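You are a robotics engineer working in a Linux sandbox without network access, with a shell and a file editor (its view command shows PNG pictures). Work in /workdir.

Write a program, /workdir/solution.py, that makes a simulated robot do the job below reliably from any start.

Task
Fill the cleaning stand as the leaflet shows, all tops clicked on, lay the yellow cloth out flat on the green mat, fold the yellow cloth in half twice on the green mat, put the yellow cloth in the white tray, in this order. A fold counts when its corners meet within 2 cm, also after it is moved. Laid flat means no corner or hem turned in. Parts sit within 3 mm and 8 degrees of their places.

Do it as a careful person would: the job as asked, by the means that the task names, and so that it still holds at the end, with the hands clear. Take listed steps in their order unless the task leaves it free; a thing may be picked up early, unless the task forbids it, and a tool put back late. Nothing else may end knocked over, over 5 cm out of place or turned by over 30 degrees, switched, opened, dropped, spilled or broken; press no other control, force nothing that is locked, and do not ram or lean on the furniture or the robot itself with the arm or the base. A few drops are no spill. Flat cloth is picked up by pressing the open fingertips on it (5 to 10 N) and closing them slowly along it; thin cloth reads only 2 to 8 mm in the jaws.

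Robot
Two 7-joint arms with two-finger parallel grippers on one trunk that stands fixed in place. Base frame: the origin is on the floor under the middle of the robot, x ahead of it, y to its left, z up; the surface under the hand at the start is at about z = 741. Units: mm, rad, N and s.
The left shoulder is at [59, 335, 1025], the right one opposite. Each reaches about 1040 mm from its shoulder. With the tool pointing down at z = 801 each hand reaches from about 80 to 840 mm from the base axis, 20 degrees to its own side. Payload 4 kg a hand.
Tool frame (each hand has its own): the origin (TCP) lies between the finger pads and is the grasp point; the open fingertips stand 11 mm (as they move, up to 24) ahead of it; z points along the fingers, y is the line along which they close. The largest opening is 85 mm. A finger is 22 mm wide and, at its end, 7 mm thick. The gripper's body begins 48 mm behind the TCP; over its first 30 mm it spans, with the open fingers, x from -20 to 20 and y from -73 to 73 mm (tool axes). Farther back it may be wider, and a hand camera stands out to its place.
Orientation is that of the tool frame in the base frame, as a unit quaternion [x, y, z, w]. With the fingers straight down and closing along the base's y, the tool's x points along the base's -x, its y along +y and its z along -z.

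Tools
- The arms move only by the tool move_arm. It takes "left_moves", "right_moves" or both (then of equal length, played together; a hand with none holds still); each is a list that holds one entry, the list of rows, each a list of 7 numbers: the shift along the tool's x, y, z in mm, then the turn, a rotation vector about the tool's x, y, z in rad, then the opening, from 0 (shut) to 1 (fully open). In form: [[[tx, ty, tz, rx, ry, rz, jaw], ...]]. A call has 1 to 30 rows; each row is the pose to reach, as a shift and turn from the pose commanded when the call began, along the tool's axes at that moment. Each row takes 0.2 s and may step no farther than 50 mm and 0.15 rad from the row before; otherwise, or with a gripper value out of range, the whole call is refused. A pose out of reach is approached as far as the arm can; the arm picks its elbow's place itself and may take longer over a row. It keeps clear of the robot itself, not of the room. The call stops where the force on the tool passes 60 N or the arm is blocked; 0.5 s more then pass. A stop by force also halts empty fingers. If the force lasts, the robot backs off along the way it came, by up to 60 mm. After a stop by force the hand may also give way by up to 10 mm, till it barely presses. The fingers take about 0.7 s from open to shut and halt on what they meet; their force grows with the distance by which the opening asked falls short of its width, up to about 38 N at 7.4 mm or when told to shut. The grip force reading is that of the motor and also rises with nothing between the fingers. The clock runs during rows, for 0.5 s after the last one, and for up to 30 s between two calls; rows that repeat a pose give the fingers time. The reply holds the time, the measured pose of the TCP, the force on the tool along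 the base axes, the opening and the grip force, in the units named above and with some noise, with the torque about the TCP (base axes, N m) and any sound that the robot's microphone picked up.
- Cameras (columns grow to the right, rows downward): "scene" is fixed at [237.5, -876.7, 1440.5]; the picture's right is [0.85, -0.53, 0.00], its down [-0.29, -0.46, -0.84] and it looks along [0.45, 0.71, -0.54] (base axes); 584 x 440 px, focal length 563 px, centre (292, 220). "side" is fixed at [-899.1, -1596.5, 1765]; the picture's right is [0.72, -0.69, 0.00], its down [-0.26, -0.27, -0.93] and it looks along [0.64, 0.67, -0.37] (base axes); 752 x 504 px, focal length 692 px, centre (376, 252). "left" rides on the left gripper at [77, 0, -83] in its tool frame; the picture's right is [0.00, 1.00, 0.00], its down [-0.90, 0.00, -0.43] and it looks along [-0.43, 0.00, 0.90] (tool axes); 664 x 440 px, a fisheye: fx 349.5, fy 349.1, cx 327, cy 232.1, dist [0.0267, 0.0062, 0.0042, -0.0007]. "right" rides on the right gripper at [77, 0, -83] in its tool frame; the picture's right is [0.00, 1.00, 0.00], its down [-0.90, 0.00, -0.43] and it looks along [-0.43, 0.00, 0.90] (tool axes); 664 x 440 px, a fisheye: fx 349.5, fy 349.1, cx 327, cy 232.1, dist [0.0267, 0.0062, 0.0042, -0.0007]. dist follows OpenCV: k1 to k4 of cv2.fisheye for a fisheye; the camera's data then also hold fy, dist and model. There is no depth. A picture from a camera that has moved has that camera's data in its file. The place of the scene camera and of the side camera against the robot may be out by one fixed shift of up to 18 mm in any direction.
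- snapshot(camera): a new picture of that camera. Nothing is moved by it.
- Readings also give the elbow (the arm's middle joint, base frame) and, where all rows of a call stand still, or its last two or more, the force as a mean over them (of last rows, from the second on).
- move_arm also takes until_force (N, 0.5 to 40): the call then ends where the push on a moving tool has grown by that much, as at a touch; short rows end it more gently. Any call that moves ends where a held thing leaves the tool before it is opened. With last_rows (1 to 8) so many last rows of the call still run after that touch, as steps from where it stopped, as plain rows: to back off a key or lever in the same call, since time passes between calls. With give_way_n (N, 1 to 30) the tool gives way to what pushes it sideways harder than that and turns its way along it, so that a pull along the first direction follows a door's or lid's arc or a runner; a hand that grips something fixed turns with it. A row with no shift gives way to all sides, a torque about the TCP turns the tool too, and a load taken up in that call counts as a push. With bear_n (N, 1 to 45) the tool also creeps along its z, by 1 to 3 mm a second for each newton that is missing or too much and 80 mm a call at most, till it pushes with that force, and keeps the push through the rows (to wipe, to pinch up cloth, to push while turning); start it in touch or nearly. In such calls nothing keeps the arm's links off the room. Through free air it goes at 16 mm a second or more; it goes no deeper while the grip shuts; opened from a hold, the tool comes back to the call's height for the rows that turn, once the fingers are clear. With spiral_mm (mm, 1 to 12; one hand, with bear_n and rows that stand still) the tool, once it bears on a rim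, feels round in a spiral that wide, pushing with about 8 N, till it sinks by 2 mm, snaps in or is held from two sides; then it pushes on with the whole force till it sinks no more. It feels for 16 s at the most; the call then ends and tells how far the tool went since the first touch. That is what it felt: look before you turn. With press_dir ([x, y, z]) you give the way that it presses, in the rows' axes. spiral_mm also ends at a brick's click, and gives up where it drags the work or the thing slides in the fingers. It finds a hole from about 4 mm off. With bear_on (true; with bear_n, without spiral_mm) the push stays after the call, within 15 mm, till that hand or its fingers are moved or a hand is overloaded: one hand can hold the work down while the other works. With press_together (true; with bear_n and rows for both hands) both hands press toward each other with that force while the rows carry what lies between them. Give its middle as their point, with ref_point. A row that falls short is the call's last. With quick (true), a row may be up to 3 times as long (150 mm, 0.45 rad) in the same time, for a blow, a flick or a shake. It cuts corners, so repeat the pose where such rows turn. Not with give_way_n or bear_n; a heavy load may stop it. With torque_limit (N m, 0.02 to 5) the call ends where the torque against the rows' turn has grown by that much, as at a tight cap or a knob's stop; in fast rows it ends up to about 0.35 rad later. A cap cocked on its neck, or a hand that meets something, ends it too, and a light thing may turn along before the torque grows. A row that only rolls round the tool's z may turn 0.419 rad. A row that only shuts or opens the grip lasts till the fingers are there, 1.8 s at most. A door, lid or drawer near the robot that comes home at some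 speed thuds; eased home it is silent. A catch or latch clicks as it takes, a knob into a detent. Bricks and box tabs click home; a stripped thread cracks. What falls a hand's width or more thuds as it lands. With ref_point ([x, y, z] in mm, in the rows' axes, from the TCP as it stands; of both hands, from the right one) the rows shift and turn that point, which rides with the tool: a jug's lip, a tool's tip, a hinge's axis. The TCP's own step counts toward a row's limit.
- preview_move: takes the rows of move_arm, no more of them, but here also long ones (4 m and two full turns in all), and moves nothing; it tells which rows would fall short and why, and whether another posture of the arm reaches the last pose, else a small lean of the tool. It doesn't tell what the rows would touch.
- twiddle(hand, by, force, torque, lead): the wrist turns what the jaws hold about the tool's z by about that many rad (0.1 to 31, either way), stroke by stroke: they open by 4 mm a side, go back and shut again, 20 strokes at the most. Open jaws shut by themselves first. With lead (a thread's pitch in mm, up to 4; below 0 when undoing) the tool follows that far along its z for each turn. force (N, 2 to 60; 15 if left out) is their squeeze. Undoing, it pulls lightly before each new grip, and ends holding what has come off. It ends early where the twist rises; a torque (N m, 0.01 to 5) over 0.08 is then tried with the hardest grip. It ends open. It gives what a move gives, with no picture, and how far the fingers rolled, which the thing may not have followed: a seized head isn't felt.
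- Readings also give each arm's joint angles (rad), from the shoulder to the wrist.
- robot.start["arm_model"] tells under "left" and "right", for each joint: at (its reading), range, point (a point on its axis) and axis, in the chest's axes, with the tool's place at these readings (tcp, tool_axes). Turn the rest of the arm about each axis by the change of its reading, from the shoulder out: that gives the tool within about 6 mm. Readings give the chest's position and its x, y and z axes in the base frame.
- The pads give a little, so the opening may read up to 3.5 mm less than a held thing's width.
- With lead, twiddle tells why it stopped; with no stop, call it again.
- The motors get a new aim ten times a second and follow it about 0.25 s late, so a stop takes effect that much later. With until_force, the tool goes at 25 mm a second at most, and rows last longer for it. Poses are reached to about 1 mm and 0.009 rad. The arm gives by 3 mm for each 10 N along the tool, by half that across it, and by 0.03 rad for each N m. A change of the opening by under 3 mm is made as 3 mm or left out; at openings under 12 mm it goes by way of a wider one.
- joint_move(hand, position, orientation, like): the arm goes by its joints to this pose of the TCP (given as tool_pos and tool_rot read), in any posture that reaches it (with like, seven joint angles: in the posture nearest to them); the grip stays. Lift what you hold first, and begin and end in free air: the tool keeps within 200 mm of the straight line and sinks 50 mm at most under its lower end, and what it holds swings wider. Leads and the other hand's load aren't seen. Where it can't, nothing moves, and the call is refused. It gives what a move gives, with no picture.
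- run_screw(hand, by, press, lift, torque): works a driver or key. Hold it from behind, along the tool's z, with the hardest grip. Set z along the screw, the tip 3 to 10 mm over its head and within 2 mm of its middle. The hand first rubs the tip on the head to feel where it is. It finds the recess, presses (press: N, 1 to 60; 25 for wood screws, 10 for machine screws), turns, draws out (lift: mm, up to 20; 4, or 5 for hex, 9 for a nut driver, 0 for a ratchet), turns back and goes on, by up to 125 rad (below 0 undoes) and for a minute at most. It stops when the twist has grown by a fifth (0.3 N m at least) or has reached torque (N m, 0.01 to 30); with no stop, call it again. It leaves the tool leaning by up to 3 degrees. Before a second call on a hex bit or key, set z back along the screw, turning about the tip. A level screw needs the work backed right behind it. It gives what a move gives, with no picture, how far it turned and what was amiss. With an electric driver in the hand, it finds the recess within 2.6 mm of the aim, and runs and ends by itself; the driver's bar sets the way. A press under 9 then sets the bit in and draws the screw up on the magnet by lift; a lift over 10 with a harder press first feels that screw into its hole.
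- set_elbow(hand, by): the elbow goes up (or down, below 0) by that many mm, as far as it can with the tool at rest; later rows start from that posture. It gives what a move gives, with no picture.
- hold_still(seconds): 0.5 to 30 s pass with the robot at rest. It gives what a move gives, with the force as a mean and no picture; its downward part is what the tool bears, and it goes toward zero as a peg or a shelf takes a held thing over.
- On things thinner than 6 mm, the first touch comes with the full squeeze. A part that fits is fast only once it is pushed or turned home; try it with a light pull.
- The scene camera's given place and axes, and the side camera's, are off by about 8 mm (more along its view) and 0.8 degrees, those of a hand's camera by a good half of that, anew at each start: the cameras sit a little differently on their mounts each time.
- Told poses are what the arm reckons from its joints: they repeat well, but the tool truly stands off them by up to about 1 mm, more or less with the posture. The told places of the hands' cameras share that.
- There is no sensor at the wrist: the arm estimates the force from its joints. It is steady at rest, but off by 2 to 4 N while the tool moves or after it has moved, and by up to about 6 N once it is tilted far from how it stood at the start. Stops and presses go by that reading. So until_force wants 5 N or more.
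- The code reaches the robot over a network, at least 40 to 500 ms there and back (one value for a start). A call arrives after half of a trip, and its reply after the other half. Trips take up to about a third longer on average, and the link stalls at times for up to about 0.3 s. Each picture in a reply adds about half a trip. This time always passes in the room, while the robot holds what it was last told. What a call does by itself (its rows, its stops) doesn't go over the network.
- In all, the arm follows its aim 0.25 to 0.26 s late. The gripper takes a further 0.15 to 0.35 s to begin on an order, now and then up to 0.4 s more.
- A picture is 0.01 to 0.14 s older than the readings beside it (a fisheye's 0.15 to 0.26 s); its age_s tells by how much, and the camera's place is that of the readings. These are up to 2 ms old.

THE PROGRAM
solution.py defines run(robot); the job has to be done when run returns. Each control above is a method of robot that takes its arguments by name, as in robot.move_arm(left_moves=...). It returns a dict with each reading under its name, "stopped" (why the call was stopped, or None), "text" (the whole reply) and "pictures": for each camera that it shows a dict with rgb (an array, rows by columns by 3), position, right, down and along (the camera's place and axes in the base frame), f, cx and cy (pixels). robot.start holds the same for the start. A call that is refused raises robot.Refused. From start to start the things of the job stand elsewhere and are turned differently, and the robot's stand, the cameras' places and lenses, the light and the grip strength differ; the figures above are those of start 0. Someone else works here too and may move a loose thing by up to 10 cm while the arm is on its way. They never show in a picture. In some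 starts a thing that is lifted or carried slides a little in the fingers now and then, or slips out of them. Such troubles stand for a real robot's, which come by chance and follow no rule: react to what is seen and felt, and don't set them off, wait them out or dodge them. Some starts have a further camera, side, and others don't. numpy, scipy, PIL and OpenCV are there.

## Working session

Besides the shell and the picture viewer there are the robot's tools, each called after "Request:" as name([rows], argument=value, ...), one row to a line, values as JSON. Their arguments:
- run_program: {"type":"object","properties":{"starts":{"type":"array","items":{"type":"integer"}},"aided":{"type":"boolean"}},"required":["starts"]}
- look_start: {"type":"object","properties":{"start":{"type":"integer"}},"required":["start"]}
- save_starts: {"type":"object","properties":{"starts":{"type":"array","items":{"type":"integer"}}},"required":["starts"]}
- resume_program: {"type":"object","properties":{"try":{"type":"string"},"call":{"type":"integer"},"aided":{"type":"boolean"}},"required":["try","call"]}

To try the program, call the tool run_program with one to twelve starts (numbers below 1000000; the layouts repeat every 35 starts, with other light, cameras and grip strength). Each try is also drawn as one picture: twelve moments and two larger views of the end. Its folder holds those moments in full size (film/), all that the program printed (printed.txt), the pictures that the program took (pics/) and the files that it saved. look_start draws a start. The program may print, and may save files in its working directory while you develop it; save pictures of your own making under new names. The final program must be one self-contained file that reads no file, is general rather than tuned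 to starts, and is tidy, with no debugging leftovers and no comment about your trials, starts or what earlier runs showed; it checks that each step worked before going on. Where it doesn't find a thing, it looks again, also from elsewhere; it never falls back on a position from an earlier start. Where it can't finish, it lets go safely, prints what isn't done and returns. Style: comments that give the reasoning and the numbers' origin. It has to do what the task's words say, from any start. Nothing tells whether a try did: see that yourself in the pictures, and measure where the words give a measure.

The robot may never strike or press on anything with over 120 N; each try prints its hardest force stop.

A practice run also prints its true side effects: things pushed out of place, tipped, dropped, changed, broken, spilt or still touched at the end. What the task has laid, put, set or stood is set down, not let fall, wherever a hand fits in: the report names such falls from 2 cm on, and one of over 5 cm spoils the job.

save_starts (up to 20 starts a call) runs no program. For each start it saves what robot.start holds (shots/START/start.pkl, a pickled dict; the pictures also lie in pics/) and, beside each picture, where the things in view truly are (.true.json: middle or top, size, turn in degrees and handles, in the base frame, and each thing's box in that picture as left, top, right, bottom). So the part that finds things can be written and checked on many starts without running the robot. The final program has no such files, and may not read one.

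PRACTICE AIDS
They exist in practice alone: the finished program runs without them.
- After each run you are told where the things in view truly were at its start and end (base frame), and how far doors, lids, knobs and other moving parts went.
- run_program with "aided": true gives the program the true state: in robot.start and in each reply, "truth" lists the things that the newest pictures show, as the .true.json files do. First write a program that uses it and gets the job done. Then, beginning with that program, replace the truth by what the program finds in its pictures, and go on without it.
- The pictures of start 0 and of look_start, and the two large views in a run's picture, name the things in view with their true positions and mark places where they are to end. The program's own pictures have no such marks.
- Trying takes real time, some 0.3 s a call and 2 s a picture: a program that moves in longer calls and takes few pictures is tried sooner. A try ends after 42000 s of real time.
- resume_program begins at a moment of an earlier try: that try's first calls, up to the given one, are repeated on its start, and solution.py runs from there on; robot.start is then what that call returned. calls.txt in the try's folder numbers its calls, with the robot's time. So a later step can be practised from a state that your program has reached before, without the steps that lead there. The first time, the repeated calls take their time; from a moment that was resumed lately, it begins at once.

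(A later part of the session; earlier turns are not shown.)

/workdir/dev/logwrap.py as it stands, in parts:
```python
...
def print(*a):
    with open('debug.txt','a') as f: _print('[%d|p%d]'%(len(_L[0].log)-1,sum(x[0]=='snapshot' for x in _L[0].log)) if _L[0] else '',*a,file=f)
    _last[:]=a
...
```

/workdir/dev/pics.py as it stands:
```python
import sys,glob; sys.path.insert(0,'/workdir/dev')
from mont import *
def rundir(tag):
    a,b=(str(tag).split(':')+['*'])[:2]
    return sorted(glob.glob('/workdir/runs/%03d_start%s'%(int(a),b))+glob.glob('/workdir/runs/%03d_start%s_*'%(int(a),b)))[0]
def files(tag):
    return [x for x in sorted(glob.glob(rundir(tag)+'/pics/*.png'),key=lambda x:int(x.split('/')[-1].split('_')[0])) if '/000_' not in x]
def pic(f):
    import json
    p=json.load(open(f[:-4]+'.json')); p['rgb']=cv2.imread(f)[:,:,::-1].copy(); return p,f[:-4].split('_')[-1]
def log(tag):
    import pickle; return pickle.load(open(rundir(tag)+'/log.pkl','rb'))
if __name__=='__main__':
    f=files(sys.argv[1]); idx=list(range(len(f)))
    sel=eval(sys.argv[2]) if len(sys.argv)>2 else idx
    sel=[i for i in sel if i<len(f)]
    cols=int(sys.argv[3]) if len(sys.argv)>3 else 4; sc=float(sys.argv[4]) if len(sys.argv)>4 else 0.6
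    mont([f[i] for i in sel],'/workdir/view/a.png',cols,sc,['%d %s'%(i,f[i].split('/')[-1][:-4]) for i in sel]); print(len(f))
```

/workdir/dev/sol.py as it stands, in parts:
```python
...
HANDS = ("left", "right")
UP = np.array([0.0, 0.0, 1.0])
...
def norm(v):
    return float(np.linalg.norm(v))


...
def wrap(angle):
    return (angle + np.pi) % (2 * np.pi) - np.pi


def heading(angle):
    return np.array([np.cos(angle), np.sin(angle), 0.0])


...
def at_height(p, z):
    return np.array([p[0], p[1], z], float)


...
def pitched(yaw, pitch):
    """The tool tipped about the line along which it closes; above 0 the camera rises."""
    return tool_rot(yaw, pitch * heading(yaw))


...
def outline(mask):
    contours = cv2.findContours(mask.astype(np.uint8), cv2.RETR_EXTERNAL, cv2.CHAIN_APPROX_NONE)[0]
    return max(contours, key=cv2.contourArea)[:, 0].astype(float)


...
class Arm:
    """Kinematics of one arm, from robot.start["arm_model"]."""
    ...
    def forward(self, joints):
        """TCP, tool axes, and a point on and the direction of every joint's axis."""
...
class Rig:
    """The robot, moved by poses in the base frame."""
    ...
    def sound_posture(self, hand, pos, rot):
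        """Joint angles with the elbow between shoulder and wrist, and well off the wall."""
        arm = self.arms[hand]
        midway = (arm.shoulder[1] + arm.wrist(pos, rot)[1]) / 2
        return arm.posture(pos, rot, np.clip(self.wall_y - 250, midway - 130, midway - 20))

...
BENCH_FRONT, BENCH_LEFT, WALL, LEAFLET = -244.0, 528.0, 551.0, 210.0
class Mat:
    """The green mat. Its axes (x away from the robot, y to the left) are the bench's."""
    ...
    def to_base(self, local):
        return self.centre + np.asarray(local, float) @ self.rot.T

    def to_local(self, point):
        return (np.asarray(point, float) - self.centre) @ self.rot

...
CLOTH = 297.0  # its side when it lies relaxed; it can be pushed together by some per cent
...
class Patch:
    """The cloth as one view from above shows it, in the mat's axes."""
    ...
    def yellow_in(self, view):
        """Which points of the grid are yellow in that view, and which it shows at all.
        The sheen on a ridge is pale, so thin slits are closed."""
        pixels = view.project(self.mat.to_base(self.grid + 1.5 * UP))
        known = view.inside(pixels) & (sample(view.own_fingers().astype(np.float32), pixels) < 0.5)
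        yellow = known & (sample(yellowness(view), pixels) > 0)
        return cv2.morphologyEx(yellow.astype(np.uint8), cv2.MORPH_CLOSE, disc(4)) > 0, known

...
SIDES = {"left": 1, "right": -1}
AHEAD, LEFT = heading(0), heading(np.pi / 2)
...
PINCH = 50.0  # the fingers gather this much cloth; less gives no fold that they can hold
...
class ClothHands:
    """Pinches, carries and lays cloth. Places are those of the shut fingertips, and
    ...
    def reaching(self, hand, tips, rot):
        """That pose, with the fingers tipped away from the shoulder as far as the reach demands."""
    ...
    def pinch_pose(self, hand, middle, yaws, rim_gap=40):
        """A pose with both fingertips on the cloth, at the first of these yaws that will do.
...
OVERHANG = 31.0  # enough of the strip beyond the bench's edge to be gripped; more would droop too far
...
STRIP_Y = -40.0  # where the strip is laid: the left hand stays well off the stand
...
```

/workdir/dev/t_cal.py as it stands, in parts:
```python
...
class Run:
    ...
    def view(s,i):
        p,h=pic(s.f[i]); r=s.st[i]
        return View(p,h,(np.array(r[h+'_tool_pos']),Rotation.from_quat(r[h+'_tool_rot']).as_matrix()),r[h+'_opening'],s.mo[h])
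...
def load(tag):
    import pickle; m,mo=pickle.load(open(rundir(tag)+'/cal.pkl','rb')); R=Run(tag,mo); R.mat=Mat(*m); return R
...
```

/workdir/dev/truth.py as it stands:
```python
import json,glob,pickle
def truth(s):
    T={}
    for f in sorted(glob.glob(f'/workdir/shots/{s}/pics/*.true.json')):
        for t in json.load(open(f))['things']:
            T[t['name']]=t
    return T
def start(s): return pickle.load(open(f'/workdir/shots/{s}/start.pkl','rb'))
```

View /workdir/view/a.png

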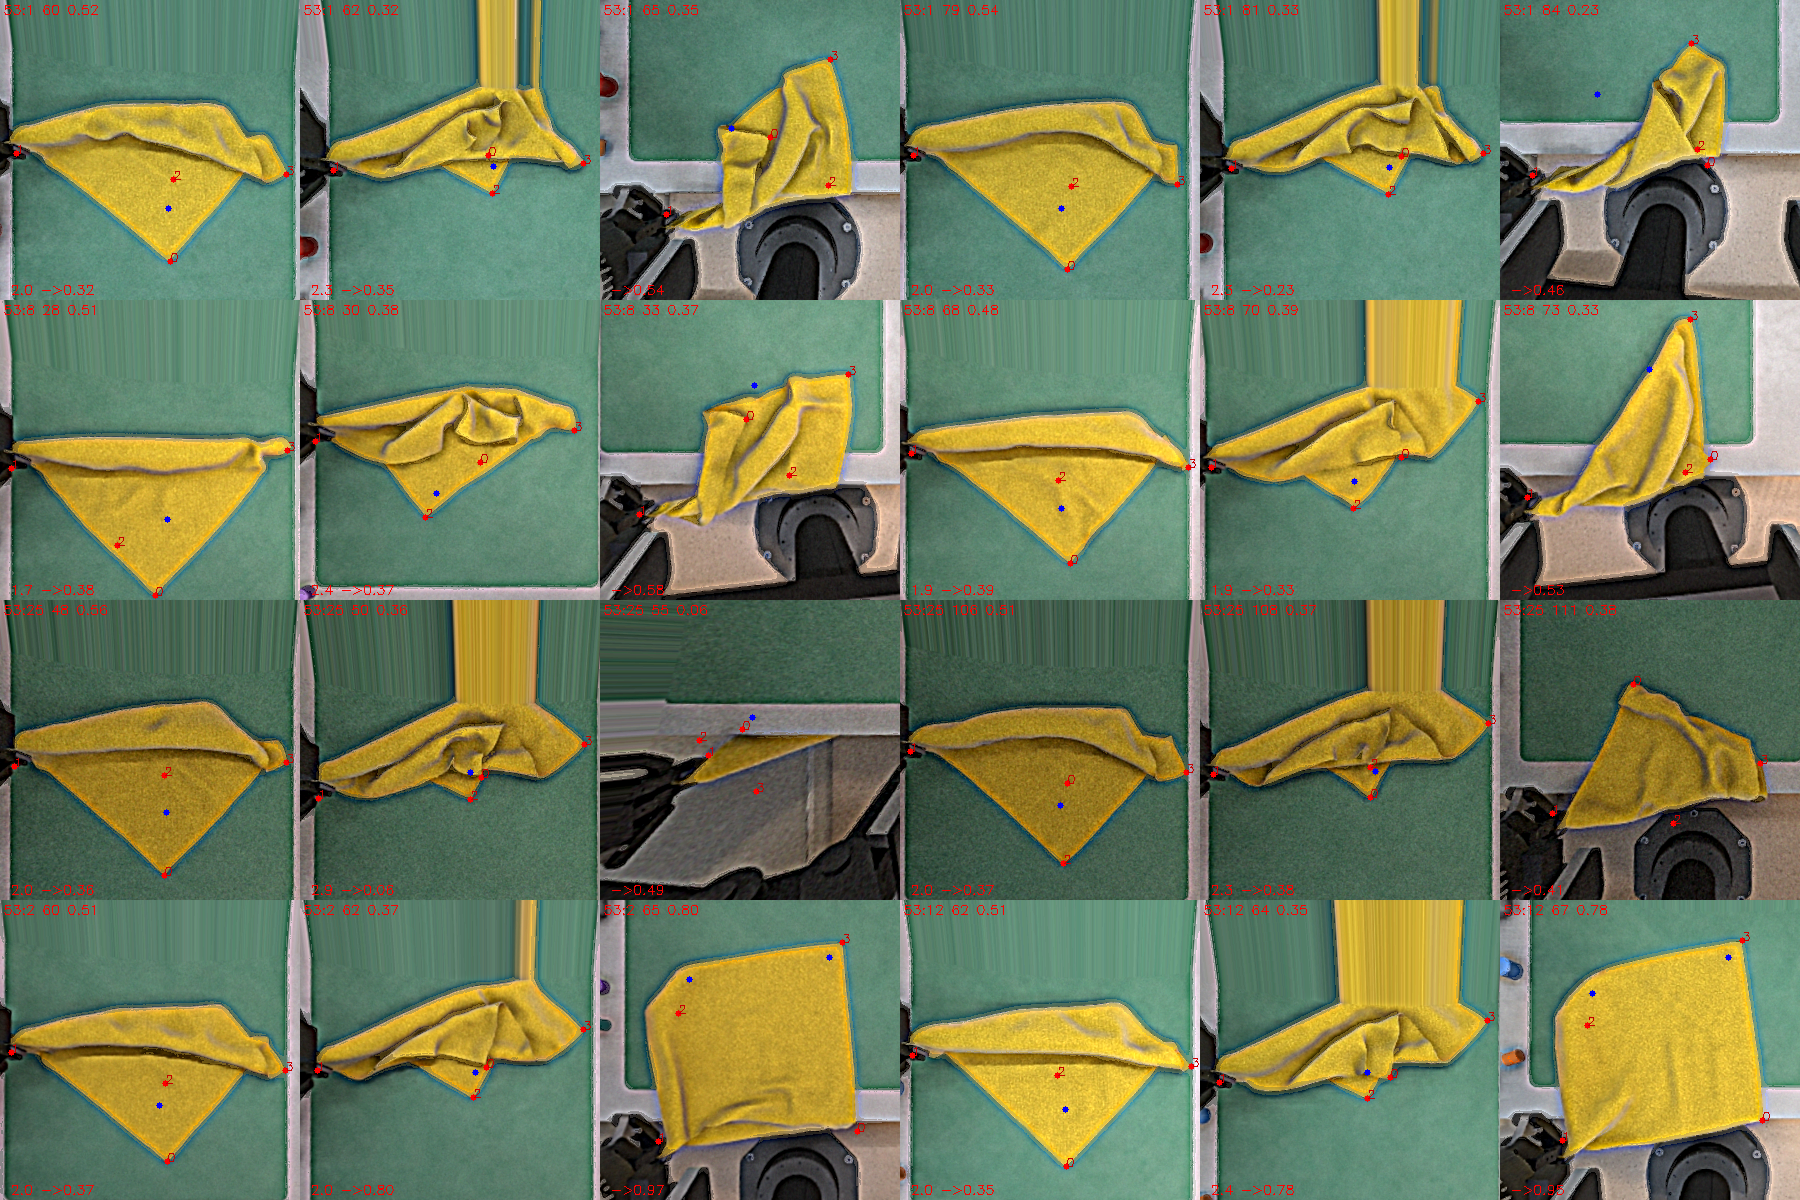

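```bash
cd /workdir/dev && python3 top.py 6 300 53:2,70,98,113,129,166,229 53:21,16,40,59,77,93,126 53:10,25,27,31 53:13,25,27,31 53:27,25,31,60 53:29,29,35,64
```

```text
(no output)
```

View /workdir/view/a.png

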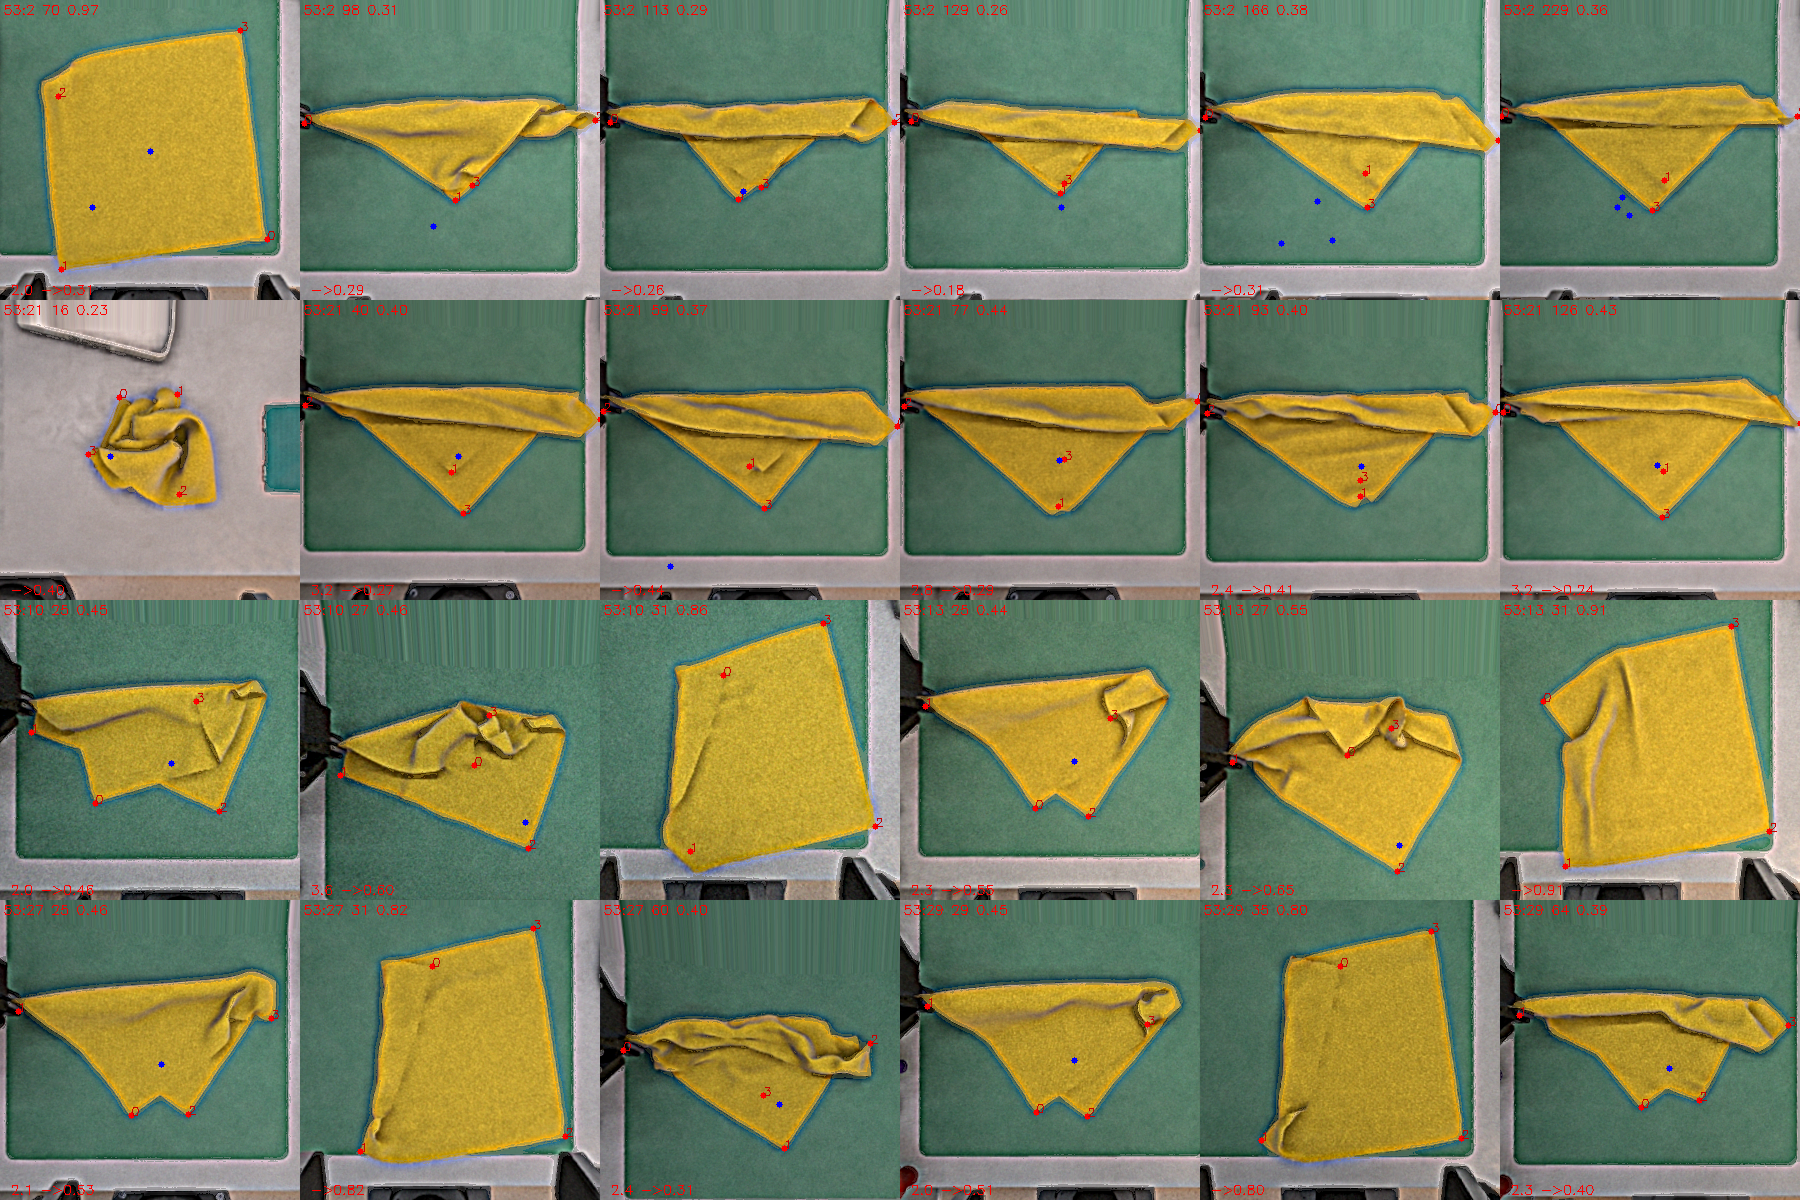

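```bash
cd /workdir/dev && grep -n "facing\|TROUBLE" ../runs/053_start29/debug.txt | head -3; n=$(grep "facing" ../runs/053_start29/debug.txt | head -1 | sed 's/^\[\([0-9]*\).*/\1/'); python3 calls.py 53:29,$n,$((n+9)) -j | cut -c1-330; cat calls.py
```

```text
38:[160|p36] facing 1.7 1
39:[172|p36] TROUBLE a hand stays 38 mm short of its aim
43:[185|p37] facing 1.7 1
53:29 161 joint [0.2, 0.99, -0.23, 0.63, 0.19, 1.54, -0.31] [300.1, 299.9, 1029.9] F [1.5, -0.8, -1.3] o 85.1 [2.499, 0.195, 2.592, 2.053, -0.103, 1.255, 0.136]  
53:29 162 move_ 0 [300.0, 300.0, 1029.9] F [1.4, -0.8, -1.4] o 85.1 [2.499, 0.195, 2.592, 2.053, -0.103, 1.255, 0.136]  
53:29 163 joint [1.04, 0.82, 0.27, 0.96, -0.2, 1.38, -0.84] None F None o None None it found no way there; nothing moved 
53:29 164 joint [1.37, 0.36, 0.9, 1.75, -0.3, 1.17, -0.39] [364.9, 69.1, 984.6] F [0.3, -0.2, 0.0] o 85.1 [1.37, 0.36, 0.897, 1.752, -0.295, 1.175, -0.396]  
53:29 165 move_ [0.0, 0.0, 0.0, 0.0, 0.0, 0.0, 0.59] [364.9, 69.0, 984.4] F [-0.9, -0.8, -0.1] o 50.0 [1.37, 0.36, 0.897, 1.754, -0.297, 1.175, -0.396]  
53:29 166 joint [1.04, 0.82, 0.27, 0.96, -0.2, 1.38, -0.84] None F None o None None it found no way there; nothing moved 
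53:29 167 joint [1.16, 0.56, 0.54, 1.43, -0.29, 1.23, -0.62] [397.4, -46.6, 961.6] F [-3.0, -0.3, -1.5] o 50.0 [1.145, 0.559, 0.499, 1.431, -0.267, 1.222, -0.637]  
53:29 168 move_ [0.0, 0.0, 0.0, 0.0, 0.0, 0.0, 0.59] [397.4, -46.5, 961.3] F [-2.3, 0.6, -1.4] o 50.0 [1.145, 0.557, 0.501, 1.435, -0.267, 1.216, -0.635]  
53:29 169 joint [1.04, 0.82, 0.27, 0.96, -0.2, 1.38, -0.84] None F None o None None it found no way there; nothing moved 
import sys; sys.path.insert(0,'/workdir/dev')
from pics import *
np.set_printoptions(precision=2,suppress=True,linewidth=220)
def show(tag,a,b,h='left'):
    L=log(tag)
    for k in range(a,min(b+1,len(L))):
        n,kw,r=L[k]
        if n=='snapshot': continue
        arg=np.round(kw[h+'_moves'][0][-1],2).tolist() if h+'_moves' in kw else np.round(kw.get('like',0),2).tolist()
        print(tag,k,n[:5],arg,r.get(h+'_tool_pos'),'F',r.get(h+'_contact_force'),'o',r.get(h+'_opening'),r.get(h+'_joint angles') if '-j' in sys.argv else '',(r.get('stopped') or r.get('refused') or '')[:75],r.get('heard') or '')
if __name__=='__main__':
    for t in sys.argv[1:]:
        if t[0]!='-': tag,a,b=t.split(','); show(tag,int(a),int(b),'right' if '-r' in sys.argv else 'left')
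```

```bash
cd /workdir/dev && cat > t_gap.py <<'E'
from t_cal import *
import re
def segs(arm,j):
    tcp,rot,P,_=arm.forward(np.array(j)); return [P[1],P[3],P[5],tcp]
def gaps(A,B):
    s=np.linspace(0,1,21)[:,None]; o=[]
    for i in range(3):
        for k in range(3):
            d=np.linalg.norm((A[i]+s*(A[i+1]-A[i]))[:,None]-(B[k]+s*(B[k+1]-B[k]))[None],axis=2); a,b=np.unravel_index(d.argmin(),d.shape); o.append((round(d.min()),i+a/20,k+b/20))
    return min(o)
if __name__=='__main__':
  for tag in ('53:29','53:13','53:19','53:2','53:10','52:34'):
    L=log(tag); arms={h:Arm(L[0][2],h) for h in HANDS}; D=open(rundir(tag)+'/debug.txt').read().split('\n')
    k=[n for n,l in enumerate(D) if 'facing' in l][0]; n=int(re.match(r'\[(\d+)',[l for l in D[k+1:] if 'TROUBLE' in l or 'pinched' in l][0])[1]); r=L[n][2]
    S=[segs(arms[h],r[h+'_joint angles']) for h in HANDS]; print(tag,gaps(*S),np.round(S).astype(int)[:,1:].tolist(),r['text'][-150:].replace('\n',' ') if tag=='53:29' else '')
E
python3 t_gap.py; cat > t_probe.py <<'E'
from t_cal import *
for tag,ii,d in (('52:2',[90],2),('52:12',[92],2),('52:18',[83],2),('52:27',[89],2),('52:28',[92],2),('52:29',[85],2),('52:34',[99],2),('53:1',[27,60,79],1),('53:8',[28,68,124],1),('53:10',[25],1),('53:12',[29,62],1),('53:13',[25],1),('53:17',[26],1),('53:19',[25],1),('53:21',[40,77,93],1),('53:25',[28,48],1),('53:27',[25,60],1),('53:29',[29,64],1)):
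    R=load(tag)
    for i in ii:
        P=Patch(R.view(i),R.mat); y,k=P.yellow_in(R.view(i+d)); x0=P.outline[:,0].min(); tip=P.mask&(P.grid[...,0]<x0+20)
        print(tag,i,'apex %.0f'%x0,'known %.2f'%k[tip].mean(),'yellow %.2f'%y[tip].mean(), 'minx %.0f'%(P.grid[y][:,0].min()-x0))
E
python3 t_probe.py
```

```text
53:29 (125, np.float64(2.0), np.float64(1.2)) [[[190, 74, 1332], [421, -126, 1256], [420, -126, 946]], [[403, -266, 1259], [698, -156, 1248], [698, -155, 938]]]  allow a turn about the tool's z of: [4.363, 0.0] chest position: [-0.0, -0.1, 1024.9] chest axes: [[1.0, 0.0, 0.0], [0.0, 1.0, 0.0], [0.0, 0.0, 1.0]]
53:13 (127, np.float64(2.1), np.float64(1.2)) [[[217, 71, 1317], [447, -136, 1260], [448, -136, 951]], [[422, -277, 1233], [721, -181, 1247], [720, -180, 938]]] 
53:19 (123, np.float64(2.1), np.float64(1.25)) [[[205, 87, 1336], [441, -107, 1263], [441, -107, 953]], [[419, -249, 1229], [709, -129, 1246], [708, -130, 936]]] 
53:2 (95, np.float64(2.05), np.float64(1.55)) [[[388, 233, 1271], [515, -55, 1261], [514, -55, 951]], [[412, -223, 1229], [684, -67, 1257], [744, -55, 954]]] 
53:10 (108, np.float64(2.05), np.float64(1.25)) [[[371, 189, 1271], [452, -114, 1254], [450, -114, 944]], [[418, -247, 1230], [706, -121, 1243], [706, -122, 933]]] 
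52:34 (157, np.float64(2.0), np.float64(1.45)) [[[249, 101, 1323], [425, 3, 1082], [427, 3, 772]], [[425, -184, 1174], [663, 0, 1080], [693, 4, 772]]] 
52:2 90 apex -156 known 1.00 yellow 0.24 minx 10
52:12 92 apex -164 known 1.00 yellow 0.29 minx 10
52:18 83 apex -162 known 1.00 yellow 0.00 minx 22
52:27 89 apex -138 known 0.85 yellow 0.72 minx 1
52:28 92 apex -154 known 1.00 yellow 0.53 minx 6
52:29 85 apex -149 known 0.94 yellow 0.91 minx -1
52:34 99 apex -161 known 1.00 yellow 0.50 minx 9
53:1 27 apex -174 known 1.00 yellow 0.46 minx 7
53:1 60 apex -137 known 1.00 yellow 0.00 minx 25
53:1 79 apex -147 known 1.00 yellow 0.01 minx 20
53:8 28 apex -169 known 1.00 yellow 0.25 minx 11
53:8 68 apex -140 known 1.00 yellow 0.00 minx 24
53:8 124 apex -154 known 0.99 yellow 0.00 minx 27
53:10 25 apex -130 known 0.80 yellow 0.46 minx 3
53:12 29 apex -169 known 1.00 yellow 0.00 minx 23
53:12 62 apex -143 known 1.00 yellow 0.00 minx 23
53:13 25 apex -141 known 0.82 yellow 0.78 minx -2
53:17 26 apex -149 known 1.00 yellow 0.74 minx 3
53:19 25 apex -184 known 0.03 yellow 0.03 minx 15
53:21 40 apex -143 known 1.00 yellow 0.00 minx 23
53:21 77 apex -139 known 0.99 yellow 0.04 minx 18
53:21 93 apex -120 known 0.74 yellow 0.06 minx 18
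53:25 28 apex -132 known 1.00 yellow 0.00 minx 31
53:25 48 apex -151 known 1.00 yellow 0.00 minx 27
53:27 25 apex -137 known 0.53 yellow 0.17 minx 9
53:27 60 apex -127 known 0.92 yellow 0.00 minx 24
53:29 29 apex -143 known 0.76 yellow 0.68 minx -0
53:29 64 apex -118 known 0.41 yellow 0.15 minx 12
```

```bash
cd /workdir/dev && python3 cs.py 48 | grep -o "^[0-9]*:\|c[0-9]* \.[0-9]*#[0-9]* P[0-9.]* | [0-9]*\.[0-9]*#[0-9]*" | tr '\n' ' ' | sed 's/ \([0-9]*:\)/\n\1/g'
```

```text
1:
2:
3:
8:
12:
17:
18:
21:
24:
25:
29:
34: 
```

```bash
cd /workdir/dev && python3 cs.py 48 | cut -c1-120
```

```text
1: | .26#16 r2.3 l2.0 .49#29 P2.3 | .71#33 P2.3/3.3 .74#39 | 1.00#42 FLAT P4.0/2.0 | .49#48 oh24/27 R(12,0.03,0.97,0) F2
2: | .28#16 r3.2 l2.0 .48#27 P2.3 | .59#31 P3.2 l2.0 .25#41 | .28#42 r2.0 l2.9 .39#52 P3.5 .38#55 P3.2 .40#58 P3.5 | .31
3: | .25#16 r2.4 l1.5 .47#29 P3.6 .45#32 P2.4 | .42#36 P3.6 l2.0 .46#47 P3.2 .46#50 P2.8 | .69#54 P9.2/2.4 .73#60 | 1.00
8: | .31#16 r0.0 r4.1 !(the cloth does not hang from the hand) | .22#22 !(the cloth is no longer where it was) | .18#24 
12: | .31#16 r0.0 r3.2 !(the cloth does not hang from the hand) | .21#26 !(the cloth is no longer where it was) | .20#28
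17: | .29#16 r2.1 l2.1 .44#26 P2.3 | .88#30 P2.3/2.3 .73#36 | .99#39 FLAT P2.3/2.3 | .49#45 oh26/26 R(10,0.5,0.98,0) !(w
18: | .31#16 r0.0 r2.9 l0.0 l2.3 .30#37 P3.6 .32#40 P4.4 .31#43 P2.3 | .44#47 P2.3 l2.9 .20#60 | .29#61 r9.2 l2.0 .40#71
21: | .23#16 r2.8 l2.0 .26#28 | .28#29 P2.4 l2.0 .43#41 P4.8 .44#44 P2.8 | .40#48 r1.6 l2.0 .47#61 P3.2 .45#64 P3.2 .45#
24: | .29#16 r1.5 l1.9 .44#26 P1.9 | .86#30 P6.8/5.7 .70#36 | 1.00#39 FLAT P2.3/2.3 | .49#45 oh27/28 R(8,2,0.98,0) F2.3/
25: | .27#16 r2.9 l2.0 .44#26 P2.3 | .86#30 P2.3/2.3 .75#36 | 1.01#39 FLAT P2.3/2.3 | .49#45 oh27/25 R(7,3,0.97,0) F2.3/
29: | .30#16 r0.0 r2.9 l2.0 .36#28 P3.2 .36#31 P2.3 | .72#35 P2.3/2.3 .75#41 | 1.00#44 FLAT P2.3/2.3 | .49#50 oh25/34 R(
34: | .29#16 r2.0 l2.0 .47#28 P2.3 | .62#32 !(the cloth is out of reach) | .62#33 !(the cloth is out of reach) | .62#34 
```

```bash
cd /workdir/dev && python3 top.py 6 300 48:1,29,33 48:2,27,31 48:17,26,30 48:24,26,30 48:25,26,30 48:34,28,32 48:29,31,35 48:3,32,36,50,54 53:12,29,31,35 53:25,200,202,206
```

```text
(no output)
```

View /workdir/view/a.png

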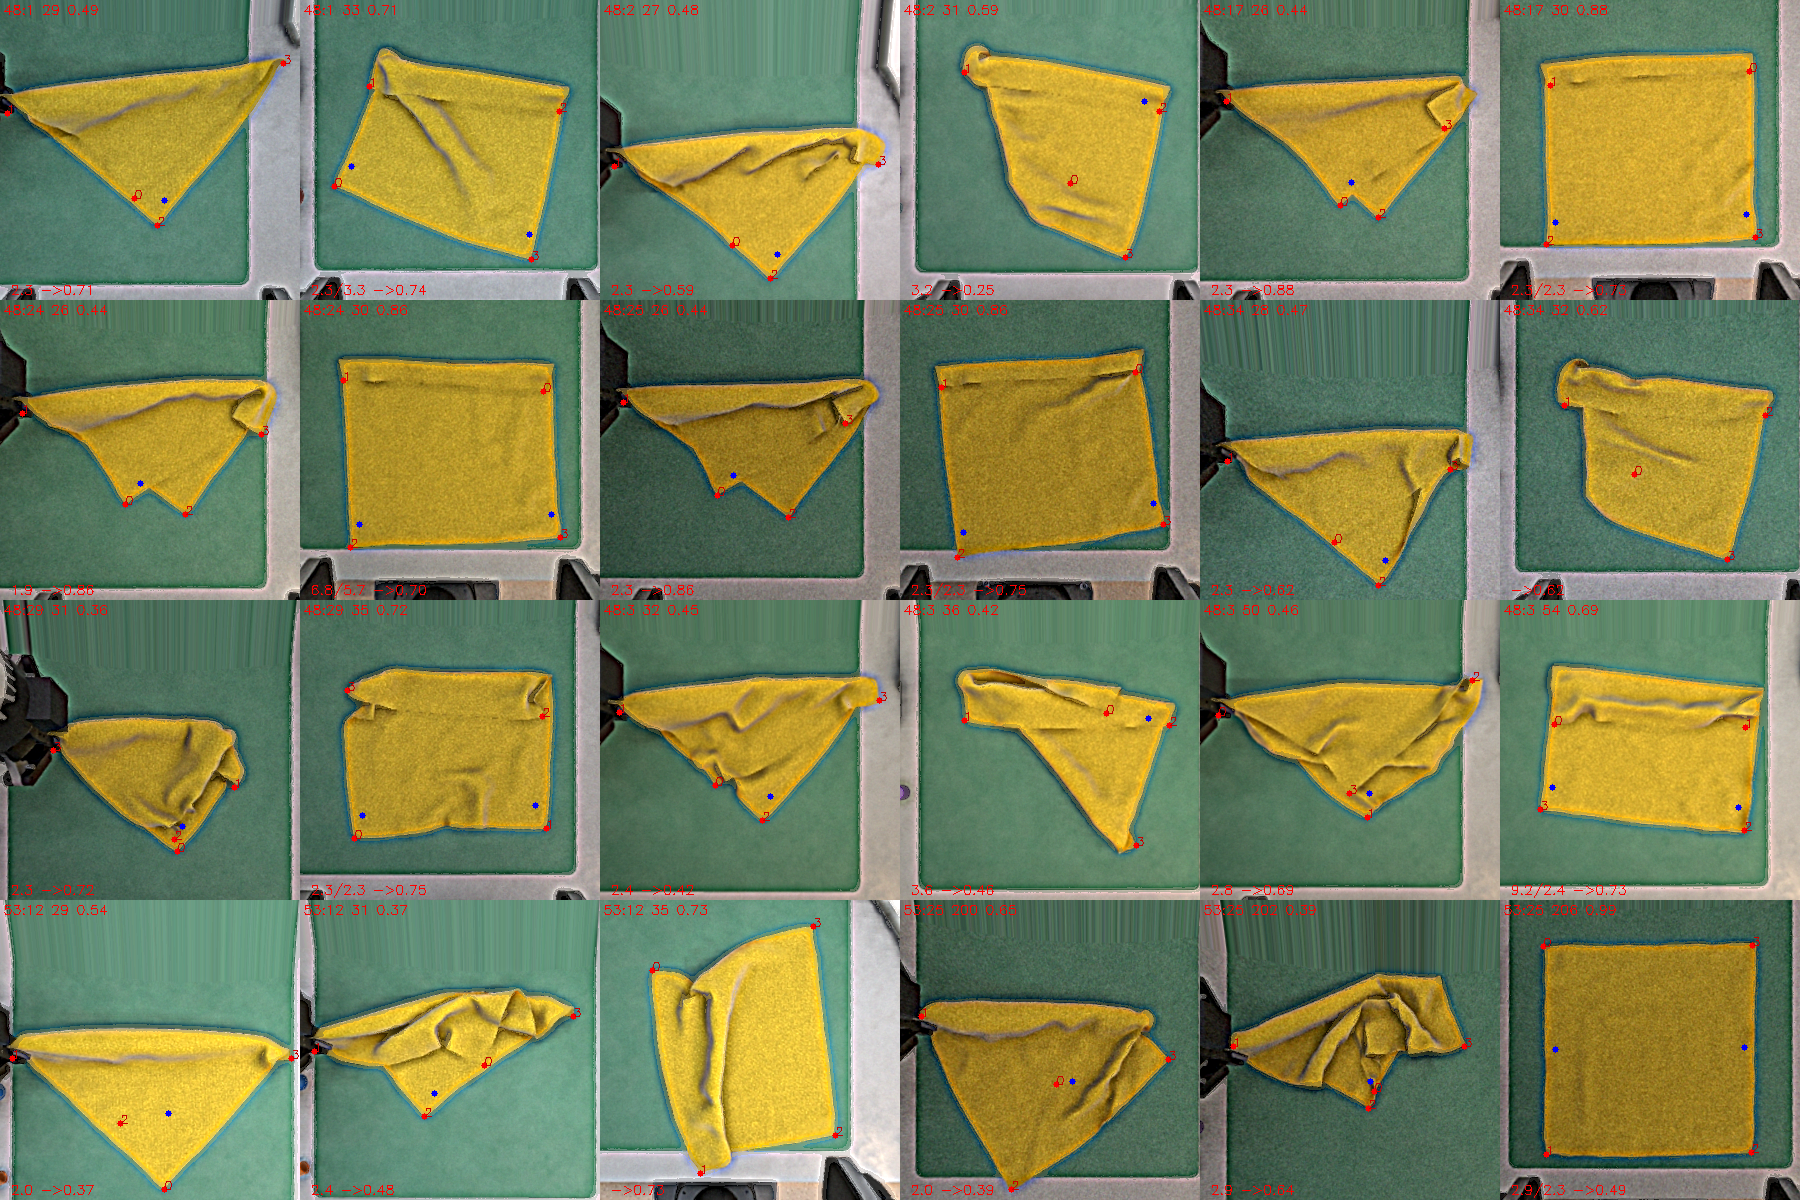

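```bash
cd /workdir/dev; cat > t_tand.py <<'E'
from truth import *
from sol import *
from t_gap import segs,gaps
class R: pass
def world(s):
    T=truth(s); r=R(); r.start=start(s); rig=Rig(r)
    m,t=T['green mat'],T['white tray'] if 'white tray' in T else T['tray']
    mc=np.array(m.get('top') or m.get('centre')); myaw=wrap(4*np.radians(m['yaw']))/4
    mat=Mat(*mc,myaw,400); H=ClothHands(rig,mat); rig.wall_y = min(mat.to_base([x, WALL, 0])[1] for x in (-450, -150))
    H.tray=(at_height(mat.to_local(np.array(t.get('centre') or t.get('top'))),0),np.radians(t['yaw'])-myaw)
    return rig,mat,H
def gap(rig,poses): return gaps(*[segs(rig.arms[h],rig.sound_posture(h,*poses[h])) for h in HANDS])[0]
if __name__=='__main__':
  for s in range(35):
    rig,mat,H=world(s); o=[]
    for C,f in (((118,-135),1.45),((100,-150),1.3),((80,-170),1.15)):
        C=np.array([*C,0.]); al=heading(f-np.pi/2); g={'right':C-14*al+33*heading(f),'left':C-283*al+33*heading(f)}
        try: P={h:H.pinch_pose(h,g[h],[f-np.pi/2]) for h in HANDS}
        except Trouble as t: o.append(str(t)[-14:]); continue
        o.append(str([gap(rig,{h:(p+z*UP,r) for h,(p,r) in P.items()}) for z in (0,70)])+' %.1f %.1f'%(P['left'][1][2,0],P['right'][1][2,0]))
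    e=np.array([BENCH_FRONT-OVERHANG+CLOTH/2,STRIP_Y-CLOTH/4+PINCH/2,8])
    o.append(str([gap(rig,{h:H.reaching(h,e+d-SIDES[h]*134*AHEAD,pitched(mat.yaw,0)) for h in HANDS}) for d in ([85,85,0],[0,0,0],[0,-48,30],[0,-48,170])]))
    print(s,mat.centre[:2],'%.0f'%np.degrees(mat.yaw),' | '.join(o))
E
python3 t_tand.py
```

```text
0 [586.  11.] -3 [186, 172] 0.0 0.0 | [212, 200] 0.0 0.0 | [232, 222] 0.0 0.0 | [181, 210, 198, 145]
1 [636.  48.] 7 [122, 112] 0.0 0.2 | [157, 152] 0.0 0.1 | [182, 175] 0.0 0.1 | [138, 160, 145, 96]
2 [650.  62.] 5 [122, 118] 0.0 0.2 | [146, 141] 0.0 0.2 | [184, 180] 0.0 0.1 | [142, 156, 141, 107]
3 [669.  61.] 5 [108, 101] 0.0 0.3 | [143, 140] 0.0 0.2 | [163, 159] 0.0 0.2 | [137, 149, 135, 104]
4 [579. -69.] -5 [187, 168] 0.0 0.0 | [209, 193] 0.0 0.0 | [228, 215] 0.0 0.0 | [182, 203, 172, 141]
5 [651. -45.] -1 [135, 122] 0.0 0.1 | [169, 161] 0.0 0.0 | [198, 189] 0.0 0.0 | [138, 171, 156, 100]
6 [581.  25.] 5 [159, 145] 0.0 0.0 | [189, 176] 0.0 0.0 | [214, 202] 0.0 0.0 | [158, 189, 173, 113]
7 [610. -22.] -6 [182, 169] 0.0 0.0 | [209, 197] 0.0 0.0 | [230, 220] 0.0 0.0 | [176, 208, 197, 145]
8 [584.  97.] -6 [209, 202] 0.0 0.0 | [233, 226] 0.0 0.0 | [250, 244] 0.0 0.0 | [206, 225, 215, 177]
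9 [620.   6.] 1 [153, 145] 0.0 0.0 | [185, 176] 0.0 0.0 | [211, 202] 0.0 0.0 | [154, 184, 170, 116]
10 [598.  -8.] 0 [167, 153] 0.0 0.0 | [196, 183] 0.0 0.0 | [219, 208] 0.0 0.0 | [163, 197, 180, 126]
11 [655.  37.] -5 [161, 156] 0.0 0.1 | [187, 181] 0.0 0.1 | [226, 221] 0.0 0.0 | [171, 193, 182, 144]
12 [638.   7.] -1 [150, 140] 0.0 0.1 | [187, 180] 0.0 0.0 | [213, 206] 0.0 0.0 | [157, 184, 172, 122]
13 [608. -64.] -3 [163, 146] 0.0 0.0 | [191, 176] 0.0 0.0 | [214, 201] 0.0 0.0 | [159, 194, 167, 119]
14 [575.  53.] 1 [182, 170] 0.0 0.0 | [210, 199] 0.0 0.0 | [231, 221] 0.0 0.0 | [179, 206, 193, 141]
15 [590. -25.] 0 [167, 150] 0.0 0.0 | [194, 180] 0.0 0.0 | [217, 204] 0.0 0.0 | [163, 196, 171, 120]
16 [584. -15.] -4 [188, 172] 0.0 0.0 | [213, 200] 0.0 0.0 | [232, 222] 0.0 0.0 | [182, 213, 193, 146]
17 [609. 102.] 7 [136, 128] 0.0 0.2 | [173, 169] 0.0 0.1 | [212, 210] 0.0 0.0 | [157, 175, 161, 119]
18 [588.  10.] 4 [159, 144] 0.0 0.0 | [189, 175] 0.0 0.0 | [213, 201] 0.0 0.0 | [156, 190, 172, 115]
19 [602. -22.] -5 [181, 166] 0.0 0.0 | [207, 195] 0.0 0.0 | [228, 218] 0.0 0.0 | [175, 206, 192, 140]
20 [620.  23.] -7 [186, 178] 0.0 0.0 | [214, 205] 0.0 0.0 | [235, 227] 0.0 0.0 | [183, 206, 195, 151]
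21 [687.   9.] 4 [99, 91] 0.0 0.3 | [133, 128] 0.0 0.2 | [154, 149] 0.0 0.2 | [124, 137, 122, 87]
22 [625. -23.] -1 [152, 142] 0.0 0.0 | [184, 173] 0.0 0.0 | [210, 200] 0.0 0.0 | [152, 183, 169, 112]
23 [589. -37.] -4 [179, 162] 0.0 0.0 | [205, 190] 0.0 0.0 | [225, 214] 0.0 0.0 | [174, 205, 179, 133]
24 [624. -89.] -4 [155, 138] 0.0 0.0 | [185, 170] 0.0 0.0 | [208, 196] 0.0 0.0 | [152, 190, 164, 115]
25 [699.  51.] 4 [79, 75] 0.0 0.4 | [121, 119] 0.0 0.3 | [138, 135] 0.0 0.3 | [130, 131, 115, 99]
26 [625. -33.] -6 [173, 160] 0.0 0.0 | [201, 190] 0.0 0.0 | [224, 215] 0.0 0.0 | [167, 201, 189, 137]
27 [643.  -2.] 1 [140, 129] 0.0 0.1 | [175, 170] 0.0 0.0 | [204, 196] 0.0 0.0 | [146, 175, 162, 109]
28 [636. 101.] -2 [153, 148] 0.0 0.2 | [192, 189] 0.0 0.1 | [232, 230] 0.0 0.0 | [177, 195, 184, 154]
29 [570. -34.] -6 [195, 178] 0.0 0.0 | [218, 204] 0.0 0.0 | [236, 224] 0.0 0.0 | [190, 218, 189, 149]
30 [569.  17.] 2 [178, 162] 0.0 0.0 | [204, 190] 0.0 0.0 | [226, 214] 0.0 0.0 | [174, 205, 184, 132]
31 [589. -32.] -1 [174, 157] 0.0 0.0 | [200, 186] 0.0 0.0 | [222, 209] 0.0 0.0 | [170, 204, 176, 131]
32 [661.  55.] 6 [106, 98] 0.0 0.3 | [141, 136] 0.0 0.2 | [161, 156] 0.0 0.2 | [135, 146, 131, 99]
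33 [591.  12.] 3 [160, 146] 0.0 0.0 | [190, 177] 0.0 0.0 | [214, 203] 0.0 0.0 | [158, 190, 174, 115]
34 [576. 101.] 5 [165, 155] 0.0 0.1 | [203, 197] 0.0 0.0 | [227, 219] 0.0 0.0 | [174, 196, 183, 135]
```

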